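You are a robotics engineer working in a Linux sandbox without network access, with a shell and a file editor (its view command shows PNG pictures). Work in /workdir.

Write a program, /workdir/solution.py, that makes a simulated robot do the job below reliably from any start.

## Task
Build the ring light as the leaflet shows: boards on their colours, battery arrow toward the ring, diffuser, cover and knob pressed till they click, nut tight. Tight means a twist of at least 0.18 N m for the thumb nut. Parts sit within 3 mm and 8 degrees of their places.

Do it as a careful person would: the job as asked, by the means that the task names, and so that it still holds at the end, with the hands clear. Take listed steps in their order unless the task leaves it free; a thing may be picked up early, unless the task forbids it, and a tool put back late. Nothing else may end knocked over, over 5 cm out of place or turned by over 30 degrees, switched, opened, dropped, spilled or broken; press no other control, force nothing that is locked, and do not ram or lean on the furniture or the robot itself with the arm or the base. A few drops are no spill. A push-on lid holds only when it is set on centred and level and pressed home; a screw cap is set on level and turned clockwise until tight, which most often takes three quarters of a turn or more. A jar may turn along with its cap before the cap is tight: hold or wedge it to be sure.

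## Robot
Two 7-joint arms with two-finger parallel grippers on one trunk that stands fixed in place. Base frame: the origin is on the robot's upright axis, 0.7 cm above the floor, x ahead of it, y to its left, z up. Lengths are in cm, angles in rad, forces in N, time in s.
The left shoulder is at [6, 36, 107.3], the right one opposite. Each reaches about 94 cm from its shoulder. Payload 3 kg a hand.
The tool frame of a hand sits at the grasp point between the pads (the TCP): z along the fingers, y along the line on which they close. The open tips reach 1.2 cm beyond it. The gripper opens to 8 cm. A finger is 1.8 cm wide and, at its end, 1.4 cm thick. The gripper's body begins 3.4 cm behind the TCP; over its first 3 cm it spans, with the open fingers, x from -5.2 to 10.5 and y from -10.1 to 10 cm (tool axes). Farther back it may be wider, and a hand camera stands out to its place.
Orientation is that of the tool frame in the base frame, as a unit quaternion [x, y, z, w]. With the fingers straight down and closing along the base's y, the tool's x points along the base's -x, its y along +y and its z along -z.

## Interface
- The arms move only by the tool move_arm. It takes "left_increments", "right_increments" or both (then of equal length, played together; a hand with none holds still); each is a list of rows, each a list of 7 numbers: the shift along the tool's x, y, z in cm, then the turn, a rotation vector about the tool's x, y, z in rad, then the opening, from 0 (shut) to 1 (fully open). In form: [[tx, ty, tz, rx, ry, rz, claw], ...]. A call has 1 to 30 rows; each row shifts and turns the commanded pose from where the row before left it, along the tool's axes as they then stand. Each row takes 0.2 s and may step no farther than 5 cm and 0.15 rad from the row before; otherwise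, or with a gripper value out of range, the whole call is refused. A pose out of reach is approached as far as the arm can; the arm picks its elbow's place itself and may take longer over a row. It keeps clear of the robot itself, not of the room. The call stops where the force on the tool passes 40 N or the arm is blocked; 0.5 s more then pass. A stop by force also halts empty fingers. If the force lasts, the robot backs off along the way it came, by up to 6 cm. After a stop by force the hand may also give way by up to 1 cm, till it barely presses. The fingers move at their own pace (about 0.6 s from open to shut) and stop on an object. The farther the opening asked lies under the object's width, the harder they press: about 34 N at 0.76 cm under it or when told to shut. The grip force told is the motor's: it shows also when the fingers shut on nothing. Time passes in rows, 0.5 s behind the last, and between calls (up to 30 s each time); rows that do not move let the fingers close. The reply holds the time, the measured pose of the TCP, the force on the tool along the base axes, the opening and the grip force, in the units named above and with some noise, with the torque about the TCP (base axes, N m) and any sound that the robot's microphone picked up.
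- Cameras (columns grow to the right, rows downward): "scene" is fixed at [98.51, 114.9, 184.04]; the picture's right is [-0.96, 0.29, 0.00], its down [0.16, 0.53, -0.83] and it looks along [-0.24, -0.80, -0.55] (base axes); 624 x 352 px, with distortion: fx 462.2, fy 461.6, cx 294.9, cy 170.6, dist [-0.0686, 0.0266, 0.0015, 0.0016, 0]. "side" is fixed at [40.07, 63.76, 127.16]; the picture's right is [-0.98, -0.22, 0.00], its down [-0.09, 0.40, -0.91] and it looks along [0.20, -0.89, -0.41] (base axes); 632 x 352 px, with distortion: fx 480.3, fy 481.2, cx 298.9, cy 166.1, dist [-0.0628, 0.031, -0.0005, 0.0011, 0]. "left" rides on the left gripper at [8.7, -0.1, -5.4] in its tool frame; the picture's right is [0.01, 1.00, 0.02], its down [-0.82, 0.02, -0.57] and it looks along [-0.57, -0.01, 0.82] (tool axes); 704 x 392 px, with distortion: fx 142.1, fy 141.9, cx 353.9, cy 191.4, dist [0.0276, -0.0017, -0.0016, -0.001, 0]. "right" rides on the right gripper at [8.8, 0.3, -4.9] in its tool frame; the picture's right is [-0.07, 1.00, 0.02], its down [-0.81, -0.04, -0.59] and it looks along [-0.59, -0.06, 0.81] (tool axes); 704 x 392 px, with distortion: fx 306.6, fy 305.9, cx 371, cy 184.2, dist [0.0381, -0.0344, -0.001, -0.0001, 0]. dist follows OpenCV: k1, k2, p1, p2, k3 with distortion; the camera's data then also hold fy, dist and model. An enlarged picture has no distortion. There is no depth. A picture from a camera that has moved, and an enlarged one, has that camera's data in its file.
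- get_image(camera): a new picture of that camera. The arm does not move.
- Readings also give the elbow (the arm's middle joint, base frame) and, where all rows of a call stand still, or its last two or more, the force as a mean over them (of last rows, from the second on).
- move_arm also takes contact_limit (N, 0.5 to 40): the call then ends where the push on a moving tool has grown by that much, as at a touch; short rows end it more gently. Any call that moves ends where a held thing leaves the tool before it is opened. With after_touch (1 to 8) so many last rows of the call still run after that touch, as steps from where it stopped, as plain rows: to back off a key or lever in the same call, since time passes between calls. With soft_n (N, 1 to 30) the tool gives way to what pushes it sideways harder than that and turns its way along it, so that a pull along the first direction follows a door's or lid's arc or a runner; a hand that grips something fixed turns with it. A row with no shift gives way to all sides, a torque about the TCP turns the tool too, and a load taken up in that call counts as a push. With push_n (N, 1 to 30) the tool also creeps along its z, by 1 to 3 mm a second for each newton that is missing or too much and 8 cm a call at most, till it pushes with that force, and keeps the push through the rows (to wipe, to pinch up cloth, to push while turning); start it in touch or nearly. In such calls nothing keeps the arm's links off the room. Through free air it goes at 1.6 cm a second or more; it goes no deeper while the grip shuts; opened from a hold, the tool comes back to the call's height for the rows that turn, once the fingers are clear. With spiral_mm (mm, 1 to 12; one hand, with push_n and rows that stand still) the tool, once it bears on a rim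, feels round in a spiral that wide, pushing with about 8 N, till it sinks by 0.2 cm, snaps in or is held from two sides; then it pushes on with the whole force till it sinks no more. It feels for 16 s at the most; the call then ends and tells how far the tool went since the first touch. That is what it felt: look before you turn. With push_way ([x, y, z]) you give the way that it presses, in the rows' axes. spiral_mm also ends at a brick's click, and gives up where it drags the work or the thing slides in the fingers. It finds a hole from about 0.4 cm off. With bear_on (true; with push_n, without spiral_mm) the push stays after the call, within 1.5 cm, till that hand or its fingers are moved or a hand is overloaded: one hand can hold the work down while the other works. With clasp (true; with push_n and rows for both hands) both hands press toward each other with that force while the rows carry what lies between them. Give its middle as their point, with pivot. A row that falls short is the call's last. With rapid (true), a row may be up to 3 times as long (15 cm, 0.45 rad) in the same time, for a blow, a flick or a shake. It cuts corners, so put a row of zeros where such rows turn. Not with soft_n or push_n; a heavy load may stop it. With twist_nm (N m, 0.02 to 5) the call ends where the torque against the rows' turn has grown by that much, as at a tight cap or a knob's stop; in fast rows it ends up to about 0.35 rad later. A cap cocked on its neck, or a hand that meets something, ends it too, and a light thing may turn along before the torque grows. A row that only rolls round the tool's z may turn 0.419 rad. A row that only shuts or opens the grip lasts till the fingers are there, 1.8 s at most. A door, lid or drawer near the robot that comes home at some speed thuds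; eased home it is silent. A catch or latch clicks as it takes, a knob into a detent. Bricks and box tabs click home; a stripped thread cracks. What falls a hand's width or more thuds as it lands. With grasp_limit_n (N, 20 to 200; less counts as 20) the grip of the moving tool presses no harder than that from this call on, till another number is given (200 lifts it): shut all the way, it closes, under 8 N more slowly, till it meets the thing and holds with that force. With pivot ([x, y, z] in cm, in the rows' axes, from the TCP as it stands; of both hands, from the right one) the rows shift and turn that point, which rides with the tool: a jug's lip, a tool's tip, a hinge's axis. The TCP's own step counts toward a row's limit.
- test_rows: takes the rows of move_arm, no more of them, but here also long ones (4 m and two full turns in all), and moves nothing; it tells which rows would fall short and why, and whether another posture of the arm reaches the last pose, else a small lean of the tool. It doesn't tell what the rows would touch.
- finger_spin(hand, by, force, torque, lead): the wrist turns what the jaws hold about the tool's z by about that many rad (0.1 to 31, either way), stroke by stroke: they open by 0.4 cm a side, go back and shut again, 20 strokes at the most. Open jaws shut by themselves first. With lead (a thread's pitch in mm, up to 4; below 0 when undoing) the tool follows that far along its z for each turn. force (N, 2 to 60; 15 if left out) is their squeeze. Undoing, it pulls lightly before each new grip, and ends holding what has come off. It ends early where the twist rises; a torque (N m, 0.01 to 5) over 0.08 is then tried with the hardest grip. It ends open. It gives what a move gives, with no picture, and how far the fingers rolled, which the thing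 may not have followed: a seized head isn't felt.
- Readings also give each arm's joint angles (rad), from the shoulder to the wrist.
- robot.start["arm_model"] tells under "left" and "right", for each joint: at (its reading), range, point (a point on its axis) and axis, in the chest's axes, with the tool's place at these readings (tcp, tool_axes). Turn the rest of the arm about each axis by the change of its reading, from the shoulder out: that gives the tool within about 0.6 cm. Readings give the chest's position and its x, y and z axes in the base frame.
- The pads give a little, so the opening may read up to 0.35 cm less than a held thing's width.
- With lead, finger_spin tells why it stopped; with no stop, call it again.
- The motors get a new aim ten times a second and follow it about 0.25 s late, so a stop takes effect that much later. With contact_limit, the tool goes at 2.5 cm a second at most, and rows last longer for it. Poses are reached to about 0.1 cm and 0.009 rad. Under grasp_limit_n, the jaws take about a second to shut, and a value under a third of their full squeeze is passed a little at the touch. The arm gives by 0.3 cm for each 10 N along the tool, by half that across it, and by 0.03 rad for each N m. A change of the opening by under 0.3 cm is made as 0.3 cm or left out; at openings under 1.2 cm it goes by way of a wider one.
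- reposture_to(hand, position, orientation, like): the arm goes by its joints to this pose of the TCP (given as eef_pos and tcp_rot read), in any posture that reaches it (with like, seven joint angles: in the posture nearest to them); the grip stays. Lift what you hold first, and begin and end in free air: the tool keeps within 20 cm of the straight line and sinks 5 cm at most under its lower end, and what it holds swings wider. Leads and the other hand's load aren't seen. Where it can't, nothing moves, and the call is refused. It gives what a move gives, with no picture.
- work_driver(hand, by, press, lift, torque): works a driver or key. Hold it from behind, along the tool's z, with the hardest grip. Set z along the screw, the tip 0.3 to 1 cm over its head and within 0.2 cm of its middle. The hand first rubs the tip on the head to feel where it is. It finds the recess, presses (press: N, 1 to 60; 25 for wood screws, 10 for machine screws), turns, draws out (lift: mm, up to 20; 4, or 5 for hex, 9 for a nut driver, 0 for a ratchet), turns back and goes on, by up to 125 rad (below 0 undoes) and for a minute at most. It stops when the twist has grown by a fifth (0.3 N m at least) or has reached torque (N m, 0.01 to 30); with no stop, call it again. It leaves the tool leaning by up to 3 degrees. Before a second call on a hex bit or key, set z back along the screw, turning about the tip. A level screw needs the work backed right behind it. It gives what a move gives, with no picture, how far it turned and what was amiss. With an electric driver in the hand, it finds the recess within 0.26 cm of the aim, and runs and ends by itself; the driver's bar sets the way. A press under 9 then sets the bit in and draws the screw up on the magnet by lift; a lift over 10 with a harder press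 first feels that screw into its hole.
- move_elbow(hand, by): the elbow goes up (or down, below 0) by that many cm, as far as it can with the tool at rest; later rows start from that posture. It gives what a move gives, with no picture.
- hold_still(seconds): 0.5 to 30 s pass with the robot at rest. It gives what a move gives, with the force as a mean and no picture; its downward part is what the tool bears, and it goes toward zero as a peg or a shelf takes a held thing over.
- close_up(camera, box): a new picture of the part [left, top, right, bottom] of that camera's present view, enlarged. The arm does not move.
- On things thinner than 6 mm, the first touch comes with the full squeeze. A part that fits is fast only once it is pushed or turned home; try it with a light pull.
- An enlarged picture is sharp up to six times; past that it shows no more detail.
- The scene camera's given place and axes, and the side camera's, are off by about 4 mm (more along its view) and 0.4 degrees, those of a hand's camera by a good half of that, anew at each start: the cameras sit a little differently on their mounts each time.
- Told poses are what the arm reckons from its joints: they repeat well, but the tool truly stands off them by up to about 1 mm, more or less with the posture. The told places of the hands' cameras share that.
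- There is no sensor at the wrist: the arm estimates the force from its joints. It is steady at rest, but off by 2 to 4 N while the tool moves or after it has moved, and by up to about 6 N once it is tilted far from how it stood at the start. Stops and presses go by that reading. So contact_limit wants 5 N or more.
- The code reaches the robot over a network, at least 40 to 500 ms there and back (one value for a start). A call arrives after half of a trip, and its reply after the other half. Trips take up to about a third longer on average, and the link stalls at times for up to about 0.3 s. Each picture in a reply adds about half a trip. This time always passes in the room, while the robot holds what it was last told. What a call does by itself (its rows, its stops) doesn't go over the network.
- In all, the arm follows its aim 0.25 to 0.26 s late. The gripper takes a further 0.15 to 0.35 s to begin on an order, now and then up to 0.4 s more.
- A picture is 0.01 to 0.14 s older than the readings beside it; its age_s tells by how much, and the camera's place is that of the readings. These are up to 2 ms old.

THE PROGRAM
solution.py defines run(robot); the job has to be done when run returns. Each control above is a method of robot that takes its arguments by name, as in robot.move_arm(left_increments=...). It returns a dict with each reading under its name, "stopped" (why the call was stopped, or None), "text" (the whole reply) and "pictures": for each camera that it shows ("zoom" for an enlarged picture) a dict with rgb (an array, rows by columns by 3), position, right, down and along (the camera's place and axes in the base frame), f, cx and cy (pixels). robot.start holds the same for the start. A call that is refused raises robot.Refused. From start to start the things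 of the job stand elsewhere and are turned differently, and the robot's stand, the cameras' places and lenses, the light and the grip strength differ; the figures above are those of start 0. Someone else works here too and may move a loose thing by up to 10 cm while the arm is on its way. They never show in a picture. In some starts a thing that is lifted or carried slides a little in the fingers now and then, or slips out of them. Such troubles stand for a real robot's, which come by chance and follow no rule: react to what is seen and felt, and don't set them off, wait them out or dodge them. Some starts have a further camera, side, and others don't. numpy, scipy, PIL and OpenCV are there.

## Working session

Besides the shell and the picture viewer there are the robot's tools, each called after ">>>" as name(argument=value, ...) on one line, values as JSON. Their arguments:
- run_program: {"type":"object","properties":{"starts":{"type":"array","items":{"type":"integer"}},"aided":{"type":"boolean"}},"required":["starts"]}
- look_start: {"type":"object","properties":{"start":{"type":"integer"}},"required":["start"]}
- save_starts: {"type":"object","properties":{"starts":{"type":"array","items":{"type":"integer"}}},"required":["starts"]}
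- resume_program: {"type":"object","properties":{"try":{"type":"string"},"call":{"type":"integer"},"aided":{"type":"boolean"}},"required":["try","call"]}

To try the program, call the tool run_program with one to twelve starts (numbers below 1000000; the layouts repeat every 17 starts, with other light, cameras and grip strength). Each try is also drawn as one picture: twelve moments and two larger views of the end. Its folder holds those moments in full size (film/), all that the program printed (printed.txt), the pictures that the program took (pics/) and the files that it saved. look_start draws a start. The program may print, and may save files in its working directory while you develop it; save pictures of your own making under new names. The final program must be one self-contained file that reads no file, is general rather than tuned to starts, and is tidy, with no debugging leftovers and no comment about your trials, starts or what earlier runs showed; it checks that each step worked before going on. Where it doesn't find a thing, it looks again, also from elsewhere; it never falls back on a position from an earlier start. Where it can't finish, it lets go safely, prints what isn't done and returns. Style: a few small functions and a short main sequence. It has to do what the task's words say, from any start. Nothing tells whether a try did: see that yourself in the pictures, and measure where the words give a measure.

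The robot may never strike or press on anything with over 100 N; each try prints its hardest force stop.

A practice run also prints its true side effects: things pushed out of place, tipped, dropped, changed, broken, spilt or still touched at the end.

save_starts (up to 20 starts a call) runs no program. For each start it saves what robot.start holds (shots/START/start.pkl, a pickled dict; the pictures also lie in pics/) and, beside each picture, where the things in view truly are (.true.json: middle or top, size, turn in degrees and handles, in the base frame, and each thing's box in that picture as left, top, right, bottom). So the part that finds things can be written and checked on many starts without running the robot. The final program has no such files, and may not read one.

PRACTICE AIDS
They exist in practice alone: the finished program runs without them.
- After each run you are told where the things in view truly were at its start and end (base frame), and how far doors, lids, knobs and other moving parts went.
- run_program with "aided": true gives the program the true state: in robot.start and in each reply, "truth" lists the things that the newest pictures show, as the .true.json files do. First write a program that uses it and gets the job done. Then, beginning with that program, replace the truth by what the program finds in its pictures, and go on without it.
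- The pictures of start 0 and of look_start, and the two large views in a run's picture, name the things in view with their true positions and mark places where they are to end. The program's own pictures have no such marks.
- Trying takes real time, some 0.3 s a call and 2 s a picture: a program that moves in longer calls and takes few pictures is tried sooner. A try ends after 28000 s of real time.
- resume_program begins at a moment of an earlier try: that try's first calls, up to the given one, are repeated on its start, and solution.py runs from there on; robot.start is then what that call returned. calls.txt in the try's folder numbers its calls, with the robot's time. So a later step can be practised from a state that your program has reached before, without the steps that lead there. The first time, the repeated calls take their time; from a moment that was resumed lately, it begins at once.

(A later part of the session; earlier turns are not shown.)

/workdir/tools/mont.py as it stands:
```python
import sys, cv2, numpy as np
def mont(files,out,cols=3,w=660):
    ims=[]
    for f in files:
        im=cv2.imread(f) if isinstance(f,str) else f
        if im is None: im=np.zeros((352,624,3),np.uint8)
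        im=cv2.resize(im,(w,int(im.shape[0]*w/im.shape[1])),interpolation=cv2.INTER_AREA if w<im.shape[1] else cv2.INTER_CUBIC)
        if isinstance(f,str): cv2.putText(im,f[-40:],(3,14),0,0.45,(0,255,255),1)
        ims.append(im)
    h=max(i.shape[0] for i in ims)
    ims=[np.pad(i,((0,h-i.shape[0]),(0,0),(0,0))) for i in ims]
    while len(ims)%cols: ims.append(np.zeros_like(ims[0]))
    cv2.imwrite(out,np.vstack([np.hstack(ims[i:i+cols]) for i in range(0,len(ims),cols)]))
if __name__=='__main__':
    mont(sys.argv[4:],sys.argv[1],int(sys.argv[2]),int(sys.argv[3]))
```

```bash
cd /workdir && cat src/f_plan.py src/g_work.py src/h_main.py
```

```text
# ---------------------------------------------------------------- choosing a grasp

Grasp = namedtuple("Grasp", "cost tool width opening firm")
Plan = namedtuple("Plan", "cost grasp goal")
PITCHES = (0, 12, 22, 32, 42, -10, -18)


def grasps(part, scale):
    """Ways to hold the part; tool is the hand's pose in the part's frame."""
    holds, leans = part.holds, {pitch: on_tips(pitch) for pitch in PITCHES}.items()
    if roll_of(part.pose):
        holds = part.axles
        leans = [(pitch, hand(0, 0, 0, 0, pitch) @ frame(z=-depth))
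                 for pitch in range(-180, 180, 3) for depth in (0.7, 0.95)]
    for hold, room in itertools.product(holds, (1.2, 0.5)):
        tips, width = rigid(sized(np.eye(4), scale) @ hold.tips), hold.width * scale
        opening = min(width + room, OPEN)
        outside = hand_points(opening)
        for pitch, lean in leans:
            if opening > width + 0.1 and not part.shape.meets(apply(tips @ lean, outside) / scale):
                cost = hold.cost + abs(pitch) / 15 + 1 / (opening - width)
                yield Grasp(cost, tips @ lean, width, opening, hold.cost < MAKESHIFT)


class Planner:
    """Weighs the ways to move one part among all the others."""

    def __init__(self, bench, part):
        self.bench, self.part, self.grasps = bench, part, list(grasps(part, bench.scale))
        self.tight, self.roomy = (Relief(bench, margin, part) for margin in (0.1, 0.6))

    def effort(self, tool, opening):
        """The cost of having the hand at this pose; infinite if it can't be there."""
        cost, points = self.bench.arm.strain(tool), hand_points(opening)
        if cost == np.inf or self.tight.gap(tool, points) < 0.05:
            return np.inf
        return cost + 3 * (self.roomy.gap(tool, points) < 0.05)

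    def plan(self, start, goals, firmly=False):
        """The easiest way to take the part from start to one of the goals, or None."""
        best, arm, part = Plan(np.inf, None, None), self.bench.arm, self.part
        picks = [(grasp.cost + self.effort(rigid(start) @ grasp.tool, grasp.opening), grasp)
                 for grasp in self.grasps if grasp.firm or not firmly]
        turns = [0] if roll_of(start) else range(0, 360, part.period)
        for (first, grasp), goal, turn in itertools.product(
                sorted(picks, key=lambda pick: pick[0]), goals, turns):
            if first >= best.cost:
                break
            goal = goal @ frame(yaw=turn)
            before, after = rigid(start) @ grasp.tool, rigid(goal) @ grasp.tool
            swing = arm.twist(after) + arm.bearing(after) - arm.twist(before) - arm.bearing(before)
            cost = first + self.effort(after, grasp.width + 0.5)
            cost += abs(swing) * (30 + part.shape.radius ** 2) / 1e4 + distance(start, goal) / 30
            if cost < best.cost:
                best = Plan(cost, grasp, goal)
        return best if best.grasp else None

    def spots(self, room=0.9):
        """Poses for the part on free mat, the nearest first."""
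        bench, pose = self.bench, self.part.pose
        free = bench.mat & (self.roomy.height(CHART) < bench.level + 0.1)
        free, spots = ndimage.distance_transform_edt(free) * CELL > room, []
        places = CHART[::10, ::10][free[::10, ::10]]
        for turn in range(0, self.part.period, 45):
            lying = sized(frame(z=bench.level, yaw=yaw_of(pose) + turn), bench.scale)
            feet = places[:, None] + apply(lying, self.part.shape.surface(20))[:, :2]
            spots += [frame(*place) @ lying for place in places[charted(free, feet).all(1)]]
        return sorted(spots, key=lambda spot: distance(spot, pose))

    def stopover(self, seats):
        """An easy move to a free spot from which the part can be taken to a seat, or None."""
        start, ways = self.part.pose, []
        for spot in self.spots()[:240] if self.plan(start, [start]) else []:
            there, onward = self.plan(start, [spot]), self.plan(spot, seats, firmly=True)
            if there and onward:
                ways.append(there._replace(cost=there.cost + onward.cost))
            if len(ways) == 12:
                break
        return min(ways, key=lambda way: way.cost, default=None)

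    def righting(self):
        """A move to open mat that rolls a tipped part far enough to settle on its next face.

        Where things near it are in the way of that, it is only carried there.
        """
        shape, pose, roll = self.part.shape, self.part.pose, roll_of(self.part.pose)
        spots = self.spots(room=4)[:100:10]
        for angle in (*range(75, 50, -3), 0):
            goals = [shape.laid(spot, self.bench.level, turn, roll - np.sign(roll) * angle)
                     for spot in spots for turn in range(0, 360, 90)]
            if plan := self.plan(pose, goals):
                return plan
        raise Trouble(f"the {self.part.name} has tipped over where it can't be gripped")

    def haul(self):
        """Where shut fingertips best bear on the part, and a free way to bring it in reach."""
        bench, pose, top = self.bench, self.part.pose, self.part.shape.grid(20)
        flats = apply(pose, top[ndimage.minimum_filter(top[..., 2], 3) > 0.9 * top[..., 2]])
        feet = apply(pose, self.part.shape.surface(12) * [1, 1, 0])
        tool = min((frame(*point, yaw) @ on_tips(pitch) for point in flats[::len(flats) // 60 + 1]
                    for yaw in range(0, 360, 20) for pitch in PITCHES),
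                   key=lambda tool: self.effort(tool, 0) + distance(tool, pose) / 4 + tool[2, 2])
        for length, turn in itertools.product((4, 6, 9), sorted(range(-180, 180, 15), key=abs)):
            way = apply(frame(yaw=bench.arm.bearing(pose) + turn), [-length, 0, 0])
            short = frame(*0.7 * way) @ pose
            if (self.effort(tool, 0) < np.inf and charted(bench.mat, feet + way).mean() > 0.7
                    and min(self.tight.gap(frame(*way * k / 9), feet) for k in range(2, 10)) > -0.1
                    and self.plan(short, [short])):
                return tool, way
        raise Trouble(f"the {self.part.name} can't be reached where it lies")


# ---------------------------------------------------------------- handling the parts

def pick(bench, part, grasp):
    """Closes in on the part by sight, grips it, and notes how it sits in the fingers."""
    def above(height):
        return frame(*height * up) @ rigid(part.pose) @ grasp.tool

    arm, views, tool = bench.arm, [], rigid(part.pose) @ grasp.tool
    up = tool[:3, ::2] @ tool[2, ::2] / norm(tool[2, ::2])  # upward along the pads
    over = max(apply(part.pose, part.shape.box(0)) @ up) + 0.35 - min(apply(tool, PAD) @ up)
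    arm.opening = grasp.opening
    travel(bench, above(7))
    track(bench, part, views)
    arm.reach(above(over), stride=2)
    track(bench, part, views)
    arm.settle(above(over))
    arm.unloaded = arm.read("ft_force")
    if arm.shift((above(0) - above(over))[:3, 3], stride=0.5, contact_limit=10):
        raise Trouble(f"the fingers met something beside the {part.name}")
    arm.grip(0)
    if abs(arm.width + 0.1 - grasp.width) > 0.3:
        raise Trouble(f"the fingers missed the {part.name}")
    views.clear()
    track(bench, part, views)
    bench.held, bench.grip, bench.taken_from = part, inv(arm.pose) @ part.pose, part.pose
    bench.seen_grip = inv(arm.pose) @ fit(views, part.shape, part.pose, arm.pose, SLIDES[1]).pose


def let_go(bench):
    """Opens the fingers a little and lifts them off."""
    bench.solids()
    bench.held = None
    bench.arm.grip(max(bench.arm.opening, bench.arm.width + 0.6))
    bench.arm.shift([0, 0, 4.5], stride=1)


def set_down(bench, pose):
    arm = bench.arm
    travel(bench, raised(pose @ inv(bench.grip), 2.5))
    with suppress(Trouble):
        check_grip(bench)
        arm.reach(raised(pose @ inv(bench.grip), 1), stride=1)
    arm.touch_down(6)
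    arm.ease()
    let_go(bench)


def free_hand(bench):
    """After a mishap: lays down what is still held, and lifts the open fingers."""
    arm = bench.arm
    for _ in range(3):
        arm.grip(arm.opening)
        if bench.held and arm.width > 0.4:
            planner = Planner(bench, bench.held)
            spot = min([*planner.spots(), bench.taken_from],
                       key=lambda spot: distance(spot, arm.pose) / 10 + 5 * spot[2, 3]
                       + planner.effort(raised(spot @ inv(bench.grip), 1), arm.width + 1.2))
            with suppress(Trouble):
                return set_down(bench, spot)
    return let_go(bench)


def set_in(bench, part, seat):
    """Lines the held part up over its seat by sight, and lowers it in by touch."""
    def above(height):
        return raised(bench.housing.pose @ seat @ inv(bench.grip), height * bench.scale)

    def is_in():
        way_left = ((arm.pose - above(part.rest)) @ bench.grip)[2, 3]
        arm.ease()
        return way_left < 0.22

    arm = bench.arm
    for ring in (arc(0.1)[::20], arc(0.2)[::12], arc(0.1)[10::20]):
        views = []
        travel(bench, above(part.entry + 1.8))
        for _ in range(2):
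            check_grip(bench)
            track(bench, bench.housing, views, seat)
            arm.reach(above(part.entry + 0.6), stride=1)
        for offset in [(0, 0), *-ring, (0, 0)]:
            arm.settle(frame(*offset) @ above(part.entry + 0.5), bench.grip[:3, 3])
            arm.touch_down(8)
            if is_in():
                return let_go(bench)
            check_grip(bench)
        arm.move(arm.aim, push_n=14, spiral_mm=3, push_way=(-arm.pose[2, :3]).tolist())
        arm.bear(10)
        if is_in():
            return let_go(bench)
    raise Trouble(f"the {part.name} does not go in")


def drag(bench, part, tool, way):
    """Slides the part along the mat, under the shut fingertips."""
    arm = bench.arm
    arm.opening = 0
    travel(bench, raised(tool, 2))
    arm.touch_down(8)
    arm.shift(way, stride=0.3)
    arm.ease()
    arm.shift([0, 0, 4.5], stride=1)
    part.pose = frame(*way) @ part.pose


def advance(bench, part):
    """One move of the part: to its seat if that can be done, else to a better place."""
    planner, seats = Planner(bench, part), [bench.housing.pose @ seat for seat in part.seats]
    tipped = roll_of(part.pose)
    if not tipped and (plan := planner.plan(part.pose, seats, firmly=True)):
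        pick(bench, part, plan.grasp)
        set_in(bench, part, inv(bench.housing.pose) @ plan.goal)
    elif plan := planner.righting() if tipped else planner.stopover(seats):
        pick(bench, part, plan.grasp)
        set_down(bench, plan.goal)
    else:
        drag(bench, part, *planner.haul())


# ---------------------------------------------------------------- making the parts fast

THREAD = 0.1


def press(bench, part, times):
    """Presses on the part with the fingertips, harder and harder unless it clicks.

    A ring is spanned by open fingers.
    """
    arm, planner, top = bench.arm, Planner(bench, part), part.shape.top * bench.scale
    hole = norm(part.shape.surface(4)[:, :2], axis=1).min() * bench.scale + 0.25
    opening, offset = (OPEN, np.sqrt(hole ** 2 - 5.3 ** 2)) if hole > 5.3 else (0, 0)
    tools = [frame(*part.pose[:3, 3], yaw) @ hand(offset, 0, top + 1.8, 0)
             for yaw in yaw_of(bench.housing.pose) + np.arange(0, 360, 90)]
    for tool in sorted(tools, key=lambda tool: planner.effort(tool, opening))[:times]:
        if not arm.clicked and planner.effort(tool, opening) < np.inf:
            arm.opening = opening
            travel(bench, raised(tool, 1))
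            arm.settle(tool)
            arm.touch_down(12)
            for force in (18, 24, 29, 33):
                if not arm.clicked:
                    arm.bear(force)
            arm.ease()
            arm.shift([0, 0, 3])


def check_down(bench, part):
    locate(bench, part)
    if part.pose[2, 3] > (bench.housing.pose @ part.seats[0])[2, 3] + 0.28:
        raise Trouble(f"the {part.name} is not all the way down")


def push_in(bench, part):
    press(bench, part, 1)
    check_down(bench, part)


def snap_in(bench, part):
    press(bench, part, 4)
    if not bench.arm.clicked:
        raise Trouble(f"the {part.name} did not click")


def screw_tight(bench, nut):
    """Turns the nut down in strokes of the wrist, till it stops three fresh grips in a row.

    A stop recoils a little, so one more short stroke follows. The hand presses down all the
    while, so that the housing does not turn along.
    """
    arm, width, refusals = bench.arm, nut.holds[0].width * bench.scale, 0
    nut.pose = sized(frame(*nut.pose[:3, 3], arm.bearing(nut.pose) + 180), bench.scale)
    pick(bench, nut, Grasp(0, hand(0, 0, 0.85 * bench.scale + TIP, 0), width, width + 0.6, True))
    bench.held, start = None, levelled(arm.pose) @ hand(0, 0, 0, 180)
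    bottom = (bench.housing.pose @ nut.seats[0])[2, 3]
    while True:
        arm.bear(12)
        stroke, limit = (235, 0.26) if refusals < 3 else (24, 0.6)
        arm.move(arm.aim @ frame(yaw=stroke), push_n=12, twist_nm=limit)
        angle = arm.twist(start) - arm.twist(arm.pose)
        refusals = refusals + 1 if angle < 30 else 0
        arm.ease()
        arm.grip(width + 0.6)
        start, nut.pose = (raised(pose, -THREAD * angle / 360) for pose in (start, nut.pose))
        if refusals == 4 or nut.pose[2, 3] < bottom - 0.4:
            break
        arm.settle(start)
        arm.grip(0)
    arm.shift([0, 0, 4.5], stride=1)
    check_down(bench, nut)
    if refusals < 4:
        raise Trouble("the nut is not tight yet")


# ---------------------------------------------------------------- the job

def holds(turns, width, tip, cost=0, x=0, y=0):
    """Holds with the hand turned so, at both signs of the offsets along its own x and y."""
    return [Hold(frame(yaw=turn) @ frame(*offset, tip), width, cost)
            for turn in turns for offset in itertools.product({x, -x}, {y, -y})]


def kit():
    """The loose parts, in the order of the leaflet."""
    by_x, by_y, around, tray = (90, 270), (0, 180), range(0, 360, ROUND), frame(TRAY, 0, FLOOR)
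    board = (holds(by_y, 1.8, 0.55) + holds(by_y, 1.8, 1.05, MAKESHIFT)
             + holds(by_x, 1.4, 0.55, MAKESHIFT) + holds(by_x, 1.4, 1.05, MAKESHIFT))
    battery = (holds(by_y, 3.6, 1.1) + holds(by_y, 3.6, 1.1, MAKESHIFT, x=2)
               + holds(by_x, 6, 1.1, MAKESHIFT))
    cover = [hold for tip, cost in ((0.7, 0), (1.3, 1.2), (1.75, 2.1)) for hold in
             holds(by_y, 4.8, tip, cost) + holds(by_y, 4.8, tip, cost + MAKESHIFT + 1, x=2.7)
             + holds(by_x, 7.2, tip, cost + MAKESHIFT)
             + holds(by_x, 7.2, tip, cost + MAKESHIFT + 1, x=1.9)]
    jaws = holds(by_x, 0.85, 2.4, MAKESHIFT, y=4.18)
    cradle = (holds(by_y, 2.8, 0.2) + holds(by_y, 2.8, 0.2, MAKESHIFT, x=2) + jaws
              + holds(by_y, 2.8, 2.4, MAKESHIFT + 2, x=4.2))
    nut = holds(around, 2.6, 0.6) + holds(around, 2.6, 1.05, MAKESHIFT)
    return [
        *[Part(f"{name} board", BOARDS[colour], [], board)
          for name, colour in (("yellow", YELLOW), ("blue", BLUE)) for _ in range(2)],
        Part("diffuser", DIFFUSER, [frame(z=FLOOR)], holds(around, 4.2, 0.5, y=POCKET),
             period=ROUND, fasten=snap_in),
        Part("battery", BATTERY, [tray], battery, holds(by_x, 6, 1.05), rest=0.45, fasten=push_in),
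        Part("cover", COVER, [tray], cover, holds(by_x, 7.2, 1.25),
             period=180, entry=2.1, rest=0.15, fasten=snap_in),
        Part("cradle", CRADLE, [frame(z=HUB, yaw=90)], cradle, jaws, period=180, entry=1.85),
        Part("nut", NUT, [frame(z=HUB + 0.8)], nut, holds(by_x, 2.6, 0.75),
             period=ROUND, entry=1.1, rest=0.65, fasten=screw_tight),
        Part("knob", KNOB, [frame(SHAFT, 0, HUB)], holds(around, 2.2, 0.45), holds(by_x, 2.2, 0.8),
             period=ROUND, rest=0.2, fasten=snap_in)]


def seat_taken(bench, part):
    """The number of the seat in which the part is seen to sit, or None."""
    for number, seat in enumerate(part.seats):
        offset = inv(bench.housing.pose @ seat) @ part.pose
        lift = (apply(offset, part.shape.points) - part.shape.points)[:, 2].max()
        if (norm(offset[:2, 3]) < 0.28 and lift < part.rest + 0.32
                and abs(wrap(yaw_of(offset), part.period)) <= ROUND / 2):
            return number
    return None


def build_in(bench, part):
    """Moves the part till it is seen in its seat and makes it fast; tells if it had to be moved."""
    bench.arm.clicked, moved, troubles = False, False, []
    for _ in range(12):
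        try:
            locate(bench, bench.housing)
            if part in bench.built:
                bench.detach(part)
            locate(bench, part)
            number = 0 if bench.arm.clicked else seat_taken(bench, part)
            if number is None:
                moved = True
                advance(bench, part)
                continue
            if part.fasten:
                part.fasten(bench, part)
            bench.attach(part, number)
            return moved
        except Trouble as trouble:
            print(f"{part.name}: {trouble}")
            free_hand(bench)
            troubles.append(str(trouble))
            if troubles.count(troubles[-1]) == 4:
                break
    raise Trouble(f"the {part.name} could not be fitted")


def lay_boards(bench, boards):
    """Lays the boards in, and goes over them again till none has been jolted out of its pocket."""
    for _ in range(5):
        if not sum(build_in(bench, board) for board in boards):
            return
    raise Trouble("the boards do not stay in their pockets")


def run(robot):
    bench, idle = Bench(robot, kit()), Arm(robot, "left")
    try:
        idle.reach(hand(*idle.shoulder + [32, 2, 3], 0))
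        set_up(bench)
        lay_boards(bench, bench.loose[:4])
        while bench.loose:
            build_in(bench, bench.loose[0])
        print("The ring light is built.")
    except Trouble as trouble:
        print(f"Stopped: {trouble}. Not done:", ", ".join(part.name for part in bench.loose))
    with suppress(Trouble):
        travel(bench, hand(*bench.arm.shoulder + [45, 0, 0], 0))
```

```bash
cd /workdir && cat src/c_arm.py; cat tools/off.py; cat tools/t14.py; cat src/z_debug.py
```

```text
# ---------------------------------------------------------------- the arm

OPEN, TIP = 8.0, 1.2


def hand(x, y, z, yaw, pitch=0.0):
    """A tool pose with the fingers down, leaning by pitch degrees toward the camera's side."""
    return frame(x, y, z, yaw) @ motion([0, 0, 0, 0, np.radians(180 + pitch), 0])


def on_tips(pitch):
    """The tool pose at which the fingertips of a leaning hand stand on the origin."""
    lean = np.radians(pitch)
    return hand(0.5 * np.sin(lean), 0, TIP * np.cos(lean) + 0.9 * abs(np.sin(lean)), 0, pitch)


def hand_solids(tool, width):
    """The palm and both fingers as solids with their poses."""
    fingers = [[[0, 0, 1, -1], [side, 0, 0, side * width / 2], [0, 1, 0, 0], [0, 0, 0, 1]]
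               for side in (1, -1)]
    return [(PALM, tool @ frame(z=-7.1))] + [(FINGER, tool @ finger) for finger in fingers]


def box_points(low, high, spacing):
    axes = [np.linspace(a, b, int((b - a) / spacing) + 2) for a, b in zip(low, high)]
    points = np.array(list(itertools.product(*axes)))
    return points[((points == low) | (points == high)).any(1)]


BODY = np.vstack([box_points([-2.6, -10.5, -4.5], [2.6, 10.5, -3.25], 0.7),
                  box_points([-5.5, -2.1, -7.5], [10.9, 2.1, -3.25], 0.7),
                  box_points([-3.6, -10.6, -9], [3.6, 10.6, -4.5], 2),
                  box_points([-6, -6, -28], [6, 6, -9], 4)])
PAD = np.vstack([box_points([-0.92, 0, -0.6], [0.92, 1.42, 1.22], 0.4),
                 box_points([-1.05, 1, -3.4], [1.05, 2.75, -2], 0.6)])


def hand_points(opening):
    """Points on the outside of the hand, in the tool's frame."""
    pad = PAD + [0, opening / 2, 0]
    return np.vstack([BODY, pad, pad * [1, -1, 1]])


class Arm:
    """One arm. It keeps the last reading, and the pose and opening that it was last told."""

    def __init__(self, robot, side):
        self.robot, self.side, self.reading = robot, side, robot.start
        self.shoulder = np.add(robot.start["chest position"],
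                               robot.start["arm_model"][side]["point"][1])
        self.lens = robot.start["pictures"][side]
        self.camera = inv(self.pose) @ camera_pose(self.lens)
        self.aim, self.opening, self.clicked = self.pose, OPEN, False
        self.unloaded = self.read("ft_force")

    def call(self, control, **arguments):
        try:
            return getattr(self.robot, control)(**arguments)
        except self.robot.Refused as refusal:
            self.aim = self.pose
            raise Trouble(refusal) from refusal

    def read(self, name):
        return np.array(self.reading[f"{self.side}_{name}"])

    @property
    def pose(self):
        turn = Rotation.from_quat(self.read("tcp_rot")).as_rotvec()
        return motion([*self.read("eef_pos"), *turn])

    @property
    def width(self):
        return self.read("gripper_width")

    def bearing(self, pose):
        x, y, _ = pose[:3, 3] - self.shoulder
        return np.degrees(np.arctan2(y, x))

    def twist(self, pose):
        """How many degrees the wrist stands from the middle of its range at this pose."""
        return wrap(np.degrees(np.arctan2(-pose[0, 1], pose[1, 1])) - self.bearing(pose) - 45)

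    def stretch(self, pose):
        """How far the wrist is from the shoulder at this pose."""
        x, y, z = (self.shoulder - pose[:3, 3]) @ pose[:3, :3]
        return np.hypot(np.hypot(x, y) - 8.8, z + 20.7)

    def strain(self, pose):
        """How near a pose is to the arm's limits; infinite beyond them."""
        stretch, twist = self.stretch(pose), abs(self.twist(pose))
        if stretch > 70.8 or twist > 156:
            return np.inf
        return max(0, stretch - 67) / 2 + (twist / 140) ** 4

    def line(self, start, goal, stride):
        """Poses from start to goal, turning the way that the wrist allows."""
        ends = []
        for pose in (start, goal):
            level = [*pose[:3, 3], self.twist(pose) + self.bearing(pose) + 45]
            ends.append(np.r_[level, step_of(inv(hand(*level)) @ pose)])
        way = ends[1] - ends[0]
        turn = np.radians(abs(way[3])) + norm(way[7:])
        count = int(max(norm(way[:3]) / stride, turn / min(0.14, stride))) + 1
        return [hand(*at[:4]) @ motion(at[4:]) for at in np.linspace(*ends, count + 1)[1:]]

    def path(self, goals, stride):
        """Poses from where it was last told to be through all the goals."""
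        poses = [self.aim]
        for goal in goals:
            poses += self.line(poses[-1], goal, stride)
        return poses

    def move(self, *goals, stride=4.0, **options):
        """Goes through the goals in straight lines; tells why it stopped early, if it did."""
        poses = self.path(goals, stride)
        rows = [[*step_of(inv(a) @ b).tolist(), self.opening / OPEN]
                for a, b in zip(poses, poses[1:])]
        for first in range(0, len(rows), 30):
            options[f"{self.side}_increments"] = rows[first:first + 30]
            self.reading = self.call("move_arm", **options)
            for sound in re.findall("snap|click|pop", self.reading["text"].partition("heard:")[2]):
                self.clicked = sound != "pop"
            if self.reading["stopped"]:
                self.aim = self.pose
                return self.reading["stopped"]
        self.aim = poses[-1]
        return None

    def reach(self, *goals, **options):
        """A move through free air, which has to arrive."""
        stopped, miss = self.move(*goals, **options), distance(goals[-1], self.pose)
        if miss > 0.3:
            self.aim = self.pose
        if stopped or miss > 1:
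            raise Trouble(stopped or "the arm fell short")

    def shift(self, way, **options):
        return self.move(frame(*way) @ self.aim, **options)

    def settle(self, goal, point=(0, 0, 0)):
        """Brings a point of the tool exactly to where the goal has it, against joint friction."""
        self.reach(goal, stride=1.5)
        for _ in range(5):
            miss = apply(goal, point) - apply(self.pose, point)
            if norm(miss * [1, 1, 0.3]) < 0.035:
                break
            self.shift(0.7 * miss)

    def bear(self, force):
        """Creeps up or down till it presses with this force, giving way to the sides."""
        for _ in range(20):
            load = self.read("ft_force") - self.unloaded - [0, 0, force]
            sideways = load[:2] - np.clip(load[:2], -3, 3)
            if abs(load[2]) < 1.5 or self.shift([*0.01 * sideways, 0.035 * max(load[2], -8)]):
                break

    def touch_down(self, force):
        """Comes down from just above something till it presses on it with this force."""
        self.shift([0, 0, -0.25])
        self.unloaded = self.read("ft_force")
        self.bear(force)

    def ease(self):
        """Takes the load off the tool where it stands."""
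        for _ in range(4):
            load = self.read("ft_force") - self.unloaded
            if load[2] > 2:
                self.shift(load * [0.01, 0.01, 0.035])
        self.aim = self.pose

    def grip(self, opening):
        self.opening = float(np.clip(opening, 0, OPEN))
        self.move(self.aim)

    def picture(self, points):
        """A close-up of the region that holds the points, as far as the camera sees it."""
        local = apply(inv(self.pose @ self.camera), points)
        rays = local[:, :2] / np.maximum(local[:, 2:], 0.5)
        lens, size = self.lens, np.array(self.lens["rgb"].shape[1::-1])
        pixels = np.clip(rays, [-1.1, -0.65], [1.1, 0.95]) * lens["f"] + [lens["cx"], lens["cy"]]
        low = np.clip(pixels.min(0), 0, size - 40)
        box = [int(edge) for edge in (*low, *np.clip(pixels.max(0), low + 30, size))]
        return self.call("close_up", camera=self.side, box=box)["pictures"]["zoom"]
# offline access to program + debug layer
import os,sys,glob; sys.path.insert(0,'/workdir/tools'); os.makedirs('/tmp/off',exist_ok=True); os.chdir('/tmp/off')
exec(''.join(open(f).read() for f in sorted(glob.glob('/workdir/src/[a-h]_*.py'))+['/workdir/src/z_debug.py']))
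from mont import mont
import json
def load(run,call): return restore(pickle.loads(zlib.decompress(open('/workdir/runs/%s/s%04d.pkz'%(run,call),'rb').read())))
def from_log(run):
    L=open('/workdir/runs/%s/log.txt'%run).read().split('\n'); g=lambda k:[l for l in L if l.startswith('  '+k)][0]
    P=lambda l:[frame(*map(float,m)) for m in re.findall(r'\[(\S+) (\S+) (\S+) y(\S+) t',l)]
    class R: start=pickle.load(open('/workdir/shots/%d/start.pkl'%(int(run.split('start')[1])%17),'rb'))
    b=Bench(R,kit()); s=b.scale=float(g('cal').split(' s ')[1].split()[0]); b.housing.pose=sized(P(g('cal'))[0],s); b.level=b.housing.pose[2,3]
    b.easel.pose=P(g('easel'))[0]; b.counter=float(g('easel').split('counter')[1].split()[0])
    for p,q in zip(b.loose,P(g('stock'))): q[2,3]=b.level; p.pose=sized(q,s)
    for i,t in ((0,90),(2,0)): b.loose[i].seats=b.loose[i+1].seats=[frame(yaw=t+k)@frame(POCKET,0,FLOOR) for k in (0,180)]
    loc=apply(inv(b.easel.pose),np.insert(CHART,2,0,axis=2)); b.mat=(abs(loc[...,1])<39)&(loc[...,0]>-33)&(loc[...,0]<18)
    return b
def picture(run,n):
    f=glob.glob('/workdir/runs/%s/pics/%03d_zoom.png'%(run,n))[0]; d=json.load(open(f[:-3]+'json')); d['rgb']=cv2.imread(f)[...,::-1]; return d
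from truths import things
def truth_pose(t,s):
    p=frame(*t['centre'][:2],t['foot_top_z'][0],t['yaw'])
    if 'housing' in t['name']: p=p@frame(-6.3*s)
    if 'light board' in t['name']: p=p@frame(0,.95*s,0,90)
    return sized(p,s)
NAMES={'yellow board':'yellow light board','blue board':'blue light board','battery':'battery pack','cradle':'phone cradle','cover':'battery cover','diffuser':'diffuser ring','nut':'thumb nut','knob':'dimmer knob'}
def zooms(run): return sorted(int(os.path.basename(f).split('_')[0]) for f in glob.glob('/workdir/runs/%s/pics/*_zoom.png'%run))
def surveyed(run):
    b=from_log(run); l=[l for l in open('/workdir/runs/%s/log.txt'%run) if l.startswith('  cal')][0]
    b.mount=motion(eval(l.split('mount')[1])); views=[]
    for n in zooms(run)[:5]:
        p=picture(run,n); views.append(View(p,b.mount,hand_solids(camera_pose(p)@inv(b.arm.camera),8)))
    G['tag']='take_stock'; G['calls']=0; find_surroundings(b,views); return b,views
def zoom_calls(run): return [int(l.split()[0]) for l in open('/workdir/runs/%s/calls.txt'%run) if l.strip().endswith('close_up')]
def now(): return ''
def rebuilt(run):
    """bench from the first pictures of a run without log (level from the pictures of shots)"""
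    k=int(run.split('start')[1])%17
    class R: start=pickle.load(open('/workdir/shots/%d/start.pkl'%k,'rb'))
    b=Bench(R,kit()); G['tag']='take_stock'; G['calls']=0; zs=zooms(run)
    b.arm.camera=inv(b.arm.pose)@camera_pose(json.load(open('/workdir/runs/%s/pics/000_right.json'%run)))
    def V(n,part=None,w=8):
        p=picture(run,n); return View(p,b.mount,hand_solids(camera_pose(p)@inv(b.arm.camera),w)+(b.solids(part) if part else []))
    views=[V(n) for n in zs[:5]]; find_housing(b,views); find_surroundings(b,views)
    b.level=b.housing.pose[2,3]=[t for t in things(k) if 'housing' in t['name']][0]['foot_top_z'][0]
    global look_from; old=look_from; Z=list(zs[5:10]); look_from=lambda *a:[V(Z.pop(0),b.housing)]; read_pockets(b,calibrate(b)); look_from=old
    return b,V
# re-run recognise on logged examines: t14.py RUN [min-call max-call] [all]
exec(open('/workdir/tools/off.py').read())
run=sys.argv[1]; lo,hi=map(int,sys.argv[2:4]); show='all' in sys.argv
os.makedirs('/tmp/off/'+run,exist_ok=True); os.chdir('/tmp/off/'+run)
S=sorted(int(f[-8:-4]) for f in glob.glob('/workdir/runs/%s/*.pkz'%run)); zc=zoom_calls(run); zs=zooms(run)
Q={}; _rec=recognise; _bf=best_fit
def recognise(*a): Q['f']=_rec(*a); return Q['f']
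def best_fit(v,s,*a):
    f=_bf(v,s,*a)
    if s in MARKS.values(): Q.setdefault('u',[]).append(round(float(f.quality-distance(f.pose,a[0][0])),2))
    return f
for l in open('/workdir/runs/%s/log.txt'%run):
    m=re.match(r'  examine (battery|cover|cradle|nut|knob) \[(\S+) (\S+) (\S+) y(\S+) t(\S+)\] -> (\w+) (\[.*\]) call (\d+)',l)
    if not m or not lo<=int(m[9])<=hi: continue
    c=int(m[9]); b=load(run,max(s for s in S if s<c)); p=[q for q in b.loose if q.name==m[1]][0]
    g=sized(frame(*map(float,m.groups()[1:5])),b.scale)
    if m[1]=='cradle' and run<'027': g=g@frame(yaw=90)
    i=zc.index(c); views=[]
    for n in zs[i-1:i+1]:
        pic=picture(run,n); views.append(View(pic,b.mount,hand_solids(camera_pose(pic)@inv(b.arm.camera),8)+b.solids(p)))
    V=list(views); look_from=lambda *a: V and [V.pop(0)]; t=time.time(); Q.clear(); ok=examine(b,p,g); f=Q['f']; pose=p.pose if ok else f.pose
    pts=apply(f.pose,p.shape.points); sunk=np.mean(Relief(b,0,p).height(pts)>pts[:,2]+.4)
    old=np.array(list(map(float,m[8][1:-1].replace('y','').replace('t','').split())))
    if show or ok!=(m[7]=='True') or ok and (norm(old[:2]-pose[:2,3])>.06 or abs(old[4]-tilt_of(pose))>3 or sunk>.1 or max(Q.get('u',[0,0])[1:])>.33 or m[1]=='battery' and Q['u'][0]<.75):
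        print(run,c,m[1],m[7],m[8] if m[7]=='True' else ps(g),'=>',ok,ps(pose),'q%.2f sunk%.2f u%s %.0fs'%(f.quality,sunk,Q.get('u',0),time.time()-t),flush=True)
        cv2.imwrite('/tmp/off/%s_%d.jpg'%(run,c),np.hstack([cv2.resize(draw(v,p.shape,pose,'%d %.2f'%(c,f.quality)),(480,360)) for v in views]))


# ================================================================ DEBUG LAYER (practice only)
import time, traceback, pickle, zlib, base64
np.set_printoptions(precision=2, suppress=True, linewidth=200)
LOGF = open('log.txt', 'w'); G = dict(n=0, bench=None, pic=0, tag='', truth={}, t0=time.time())
def log(*a): print(*a, file=LOGF, flush=True)
def extra(r): return ' | '.join(l.split('; the commanded')[0] for l in r['text'].split('\n') if not l.startswith(('left_','right_','time','chest','right joints','left joints')))
def draw(view, shape, pose, txt=''):
    im = np.clip(255*(view.rgb[..., ::-1]/255)**.7, 0, 255).astype(np.uint8).copy()
    for u in view.project(apply(pose, shape.points)[view.shown(shape, pose)]):
        cv2.circle(im, tuple(int(round(x*8)) for x in u), 9, (0, 0, 255), -1, cv2.LINE_AA, 3)
    cv2.putText(im, txt, (3, 40), 0, .7, (255, 0, 255), 2); return im
def ps(p): return 'None' if p is None else '[%.2f %.2f %.2f y%.1f t%.1f]' % (*p[:3, 3], yaw_of(p), tilt_of(p))
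_fit = fit
def fit(views, shape, pose, axes, span, slack=0.0):
    f = _fit(views, shape, pose, axes, span, slack)
    if G['tag'] not in ('take_stock', 'find_housing') and not G.get('quiet'):
        d = step_of(inv(axes) @ f.pose @ inv(pose) @ axes); G['n'] += 1
        log('      fit', G['n'], G['tag'], 'v%d dof%d q%.2f' % (len(views), np.count_nonzero(span), f.quality), 'n%d' % sum(len(m.points) for m in f.matches), 'mm', (d[:3]*10).round(1), 'deg', np.degrees(d[3:]).round(1))
        if views: cv2.imwrite('f%03d.jpg' % G['n'], draw(views[-1], shape, f.pose, '%d %s %.2f' % (G['n'], G['tag'], f.quality)), [cv2.IMWRITE_JPEG_QUALITY, 70])
    return f
_best = best_fit
def best_fit(views, shape, poses, span):
    if G['tag'] != 'examine': return _best(views, shape, poses, span)
    G['quiet'] = 1; f = _best(views, shape, poses, span); G['quiet'] = 0; G['n'] += 1
    log('      fit', G['n'], 'examine x%d dof%d q%.2f' % (len(poses), np.count_nonzero(span), f.quality), 'n%d' % sum(len(m.points) for m in f.matches), ps(f.pose))
    if views: cv2.imwrite('f%03d.jpg' % G['n'], draw(views[-1], shape, f.pose, '%d %.2f' % (G['n'], f.quality)), [cv2.IMWRITE_JPEG_QUALITY, 70])
    return f
def wrapf(name, before=None, after=None):
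    f = globals()[name]
    def g(*a, **k):
        old = G['tag']; G['tag'] = name
        if before: log(before(*a, **k))
        try: r = f(*a, **k)
        except Trouble as e:
            log('  TROUBLE in', name, str(e)[:90]); raise
        finally: G['tag'] = old
        if after: log(after(r, *a, **k))
        return r
    globals()[name] = g
def now(): return 'call %d t=%.0f real %.0f' % (G['calls'], G['bench'].arm.reading['time'], time.time()-G['t0'])
wrapf('build_in', lambda b, p: '== %s %s' % (p.name, now()))
wrapf('survey', lambda b, s: '  survey %s %s' % (s, now()))
wrapf('take_stock', None, lambda r, b, v: '  stock ' + ' '.join(p.name[:6]+ps(p.pose) for p in b.loose))
wrapf('find_housing', None, lambda r, b, v: '  housing %s level %.2f' % (ps(b.housing.pose), b.level))
wrapf('find_surroundings', None, lambda r, b, v: '  easel %s counter %.1f tint %s' % (ps(b.easel.pose), b.counter, b.tint))
wrapf('calibrate', None, lambda r, b: '  cal %s s %.4f mount %s' % (ps(b.housing.pose), b.scale, list(step_of(b.mount).round(4).tolist())))
wrapf('examine', None, lambda r, b, p, g: '  examine %s %s -> %s %s %s' % (p.name, ps(g), r, ps(p.pose), now()))
wrapf('feel_level', None, lambda r, b: '  felt %.2f' % b.level)
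wrapf('drag', lambda b, p, t, w: '  drag %s at %s pitch %.0f twist %.0f stretch %.1f way %s %s' % (p.name, (inv(p.pose)@t)[:3, 3], np.degrees(np.arcsin(t[2, 0])), b.arm.twist(t), b.arm.stretch(t), w, now()))
wrapf('track'); wrapf('check_grip')
wrapf('pick', lambda b, p, g: '  pick %s pitch %.0f w %.2f open %.2f h %.2f twist %.0f stretch %.1f %s' % (p.name, np.degrees(np.arcsin((rigid(p.pose)@g.tool)[2, 0])), g.width, g.opening, g.tool[2, 3], b.arm.twist(rigid(p.pose)@g.tool), b.arm.stretch(rigid(p.pose)@g.tool), now()),
      lambda r, b, p, g: '  picked w %.2f F %.0f' % (b.arm.width, b.arm.read('grip_force')))
def _si(b, p, s): G['seat'] = s; t = b.housing.pose@s@inv(b.grip); return '  set_in twist %.0f stretch %.1f %s' % (b.arm.twist(t), b.arm.stretch(t), now())
wrapf('set_in', _si)
wrapf('set_down', lambda b, p: '  set_down %s %s' % (ps(p), now()))
wrapf('free_hand', lambda b: '  free_hand w %.2f %s' % (b.arm.width, now()))
def tz(b): return ' '.join('%s %s' % (t['name'][-6:], t['foot_top_z']) for t in b.arm.robot.get_image(camera='right').get('truth', []) if 'housing' in t['name'] or 'pack' in t['name'])
wrapf('press', lambda b, p, n: '  press %s %s' % (tz(b) if n == 1 else '', now()), lambda r, b, p, n: '  pressed %s' % (tz(b) if n == 1 else '')); wrapf('screw_tight', lambda b, p: '  screw %s' % now())
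wrapf('seat_taken', None, lambda r, b, p: '  seat_taken %s %s' % (r, ps(min((inv(b.housing.pose@s)@p.pose for s in p.seats), key=lambda o: norm(o[:3, 3])))))
def wrapm(name):
    f = getattr(Arm, name)
    def g(self, *a, **k):
        c0 = G['calls']; r = f(self, *a, **k); b = G['bench']
        rel = (inv(rigid(b.housing.pose@G['seat']))@self.pose@rigid(b.grip)) if b.held and 'seat' in G else None
        if name == 'settle':
            pt = a[1] if len(a) > 1 else (0, 0, 0); log('    settle', G['calls']-c0, (apply(a[0], pt)-apply(self.pose, pt))*10)
        elif name != 'move' or r or set(k)-{'stride'} or 'heard' in self.reading['text']:
            log('    '+name, [x for x in a if np.isscalar(x)], sorted(set(k)-{'stride'}), G['calls']-c0, 'F', self.read('ft_force')-self.unloaded, 'rel '+ps(rel) if rel is not None and norm(rel[:3, 3]) < 4 else 'tcp %s tw %.0f Mz %.2f w %.2f' % (self.pose[:3, 3], self.twist(self.pose), self.read('moment')[2], self.width), extra(self.reading)[:150], *([(t['name'][-5:], t['yaw'], t['foot_top_z'][0]) for t in self.robot.get_image(camera='right').get('truth', []) if 'housing' in t['name'] or 'nut' in t['name']] if 'twist_nm' in k else []))
        return r
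    setattr(Arm, name, g)
for n_ in ('move', 'bear', 'ease', 'settle'): wrapm(n_)
def state(b):
    a = b.arm
    return dict(b={k: getattr(b, k) for k in ('mount', 'level', 'scale', 'counter', 'tint', 'mat')}, H=b.housing.pose, E=b.easel.pose, calls=G['calls'],
                parts=[(p.pose, p.seats, b.built.get(p)) for p in G['parts']], a=dict({k: getattr(a, k) for k in ('shoulder', 'camera', 'aim', 'opening', 'clicked', 'unloaded')}, lens=dict(a.lens, rgb=a.lens['rgb']*0)))
def restore(S, robot=None):
    b = Bench.__new__(Bench); a = b.arm = Arm.__new__(Arm); vars(b).update(S['b']); vars(a).update(S['a'], robot=robot, side='right', reading=robot and robot.start)
    b.housing, b.easel = Part('housing', HOUSING, pose=S['H']), Part('easel', EASEL, pose=S['E']); P = G['parts'] = kit(); b.held = b.grip = b.taken_from = None
    if 'J' in S:
        S['parts'] = [(None, [], j[1]) for j in S['J']] + [(p, s, None) for p, s in S['loose']]; q = frame(yaw=90); p, s, j = S['parts'][7]
        S['parts'][7] = (None if p is None else p@q, [x@q for x in s], None if j is None else j@q)
    b.built = {p: x[2] for p, x in zip(P, S['parts']) if x[2] is not None}; b.loose = [p for p in P if p not in b.built]
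    for p, x in zip(P, S['parts']): p.pose, p.seats = x[:2]
    b.reshape(); G['bench'] = b; G['calls'] = S['calls']; return b
def saving(name):
    f = globals()[name]
    def g(b, p):
        if p is not b.housing: open('s%04d.pkz' % G['calls'], 'wb').write(zlib.compress(pickle.dumps(state(b))))
        return f(b, p)
    globals()[name] = g
saving('locate'); saving('advance')
_binit = Bench.__init__
def binit(self, *a): _binit(self, *a); G['bench'] = self; G['parts'] = list(self.loose)
Bench.__init__ = binit
class Spy:
    def __init__(s, r): s.r = r; s.start = r.start; s.Refused = r.Refused; G['calls'] = 0
    def __getattr__(s, n):
        def f(**k): G['calls'] += 1; return getattr(s.r, n)(**k)
        return f
_run = run
def run(robot):
    try: _run(Spy(robot))
    except Exception: log(traceback.format_exc()); print(traceback.format_exc()[-400:])
    log('END', now())
```

```bash
cd /workdir && grep -n -B14 -A2 "call 812 " runs/036_start1113/log.txt | cut -c1-200; grep -n -B8 -A2 "call 506 " runs/036_start326/log.txt | cut -c1-200;  grep -n -B12 -A2 "call 520 " runs/036_start326/log.txt | cut -c1-200
```

```text
698-      fit 469 examine x2 dof6 q0.39 n602 [76.12 -29.92 81.79 y100.2 t28.2]
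699-      fit 470 examine x12 dof4 q0.37 n663 [75.56 -29.95 79.01 y-9.5 t90.0]
700-      fit 471 examine x1 dof6 q0.37 n596 [76.25 -29.78 81.19 y92.5 t47.1]
701-      fit 472 examine x1 dof6 q0.37 n596 [76.25 -29.78 81.19 y92.5 t47.1]
702-  examine cover [77.21 -29.94 82.91 y106.5 t0.4] -> False [77.21 -29.94 82.91 y106.5 t0.4] call 798 t=1417 real 1780
703-  survey 0 call 798 t=1417 real 1780
704-  stock cover[51.64 -8.34 73.50 y93.0 t0.0] cradle[61.25 -4.78 76.08 y28.4 t0.0] nut[63.39 -27.83 76.10 y-0.0 t0.0] knob[85.59 -38.97 76.10 y5.0 t0.0]
705-      fit 473 build_in v5 dof4 q0.30 n609 mm [ 4.9 -4.2 -1.2] deg [ 0.   0.  -1.6]
706-      fit 474 build_in v5 dof4 q0.15 n301 mm [ 6.2  0.4 -0.3] deg [ 0.   0.  -0.4]
707-      fit 475 build_in v5 dof4 q0.24 n325 mm [11.8 -1.9  0.2] deg [  0.    0.  -12.4]
708-      fit 476 build_in v5 dof4 q0.21 n335 mm [-10.   -9.7  -1.5] deg [ 0.  -0.   8.8]
709-      fit 477 build_in v5 dof4 q0.36 n572 mm [ 6.1  0.3 -7.1] deg [-0.  -0.   3.4]
710-      fit 478 build_in v5 dof4 q0.38 n666 mm [-2.1 -0.8 -7.8] deg [-0.   0.  -1.5]
711-      fit 479 examine x1 dof4 q0.09 n621 [74.40 -33.66 76.20 y105.8 t0.0]
712:  examine cover [73.25 -33.50 76.08 y110.0 t0.0] -> False [51.64 -8.34 73.50 y93.0 t0.0] call 812 t=1463 real 1816
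713-      fit 480 examine x1 dof4 q0.29 n744 [53.47 -32.65 77.70 y93.0 t0.0]
714-      fit 481 examine x6 dof4 q0.34 n744 [54.30 -30.99 76.87 y92.8 t0.0]
440-      fit 294 examine x1 dof4 q0.71 n1435 [71.53 -21.37 74.57 y-92.8 t0.0]
441-      fit 295 examine x9 dof1 q0.70 n1437 [71.53 -21.37 74.57 y-92.8 t0.0]
442-  examine housing [71.60 -21.41 74.53 y-92.9 t0.0] -> True [71.53 -21.37 74.53 y-92.8 t0.0] call 502 t=880 real 994
443-      fit 296 examine x1 dof3 q0.24 n1080 [71.01 -17.65 82.77 y-2.8 t0.0]
444-      fit 297 examine x1 dof3 q0.24 n1080 [71.01 -17.66 82.79 y-2.8 t0.0]
445-      fit 298 examine x2 dof5 q0.37 n1080 [70.32 -18.07 81.58 y-3.4 t13.4]
446-      fit 299 examine x1 dof5 q0.36 n1080 [70.65 -17.82 80.32 y-3.0 t10.2]
447-      fit 300 examine x1 dof5 q0.36 n1080 [70.65 -17.82 80.32 y-3.0 t10.2]
448:  examine diffuser [71.90 -17.47 82.78 y-2.8 t0.1] -> False [71.90 -17.47 82.78 y-2.8 t0.1] call 506 t=890 real 1005
449:  survey 0 call 506 t=890 real 1005
450-  stock diffus[71.90 -17.47 82.78 y-2.8 t0.1] batter[57.15 -41.61 74.48 y97.4 t0.0] cover[81.53 -38.67 74.47 y87.0 t0.0] cradle[57.77 -8.56 74.47 y121.1 t0.0] nut[55.88 -33.18 74.45 y-0.0 t0.0] kn
451-      fit 301 build_in v5 dof3 q0.16 n1798 mm [7.6 8.3 2.4] deg [ 0.  0. -0.]
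441-      fit 295 examine x9 dof1 q0.70 n1437 [71.53 -21.37 74.57 y-92.8 t0.0]
442-  examine housing [71.60 -21.41 74.53 y-92.9 t0.0] -> True [71.53 -21.37 74.53 y-92.8 t0.0] call 502 t=880 real 994
443-      fit 296 examine x1 dof3 q0.24 n1080 [71.01 -17.65 82.77 y-2.8 t0.0]
444-      fit 297 examine x1 dof3 q0.24 n1080 [71.01 -17.66 82.79 y-2.8 t0.0]
445-      fit 298 examine x2 dof5 q0.37 n1080 [70.32 -18.07 81.58 y-3.4 t13.4]
446-      fit 299 examine x1 dof5 q0.36 n1080 [70.65 -17.82 80.32 y-3.0 t10.2]
447-      fit 300 examine x1 dof5 q0.36 n1080 [70.65 -17.82 80.32 y-3.0 t10.2]
448-  examine diffuser [71.90 -17.47 82.78 y-2.8 t0.1] -> False [71.90 -17.47 82.78 y-2.8 t0.1] call 506 t=890 real 1005
449-  survey 0 call 506 t=890 real 1005
450-  stock diffus[71.90 -17.47 82.78 y-2.8 t0.1] batter[57.15 -41.61 74.48 y97.4 t0.0] cover[81.53 -38.67 74.47 y87.0 t0.0] cradle[57.77 -8.56 74.47 y121.1 t0.0] nut[55.88 -33.18 74.45 y-0.0 t0.0] kn
451-      fit 301 build_in v5 dof3 q0.16 n1798 mm [7.6 8.3 2.4] deg [ 0.  0. -0.]
452-      fit 302 examine x1 dof3 q0.14 n1059 [77.24 -15.26 74.86 y10.0 t0.0]
453:  examine diffuser [76.25 -15.25 74.53 y10.0 t0.0] -> False [71.90 -17.47 82.78 y-2.8 t0.1] call 520 t=918 real 1032
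454-      fit 303 examine x1 dof3 q0.14 n1080 [75.45 -36.09 78.25 y10.0 t0.0]
455-  examine diffuser [75.25 -37.25 77.83 y10.0 t0.0] -> False [71.90 -17.47 82.78 y-2.8 t0.1] call 524 t=926 real 1038
```

```bash
cd /workdir && python3 tools/mont.py /tmp/m.png 3 520 runs/036_start1113/f472.jpg runs/036_start1113/f479.jpg runs/036_start1113/f477.jpg runs/036_start326/f300.jpg runs/036_start326/f302.jpg runs/036_start326/f301.jpg
```

```text
(no output)
```

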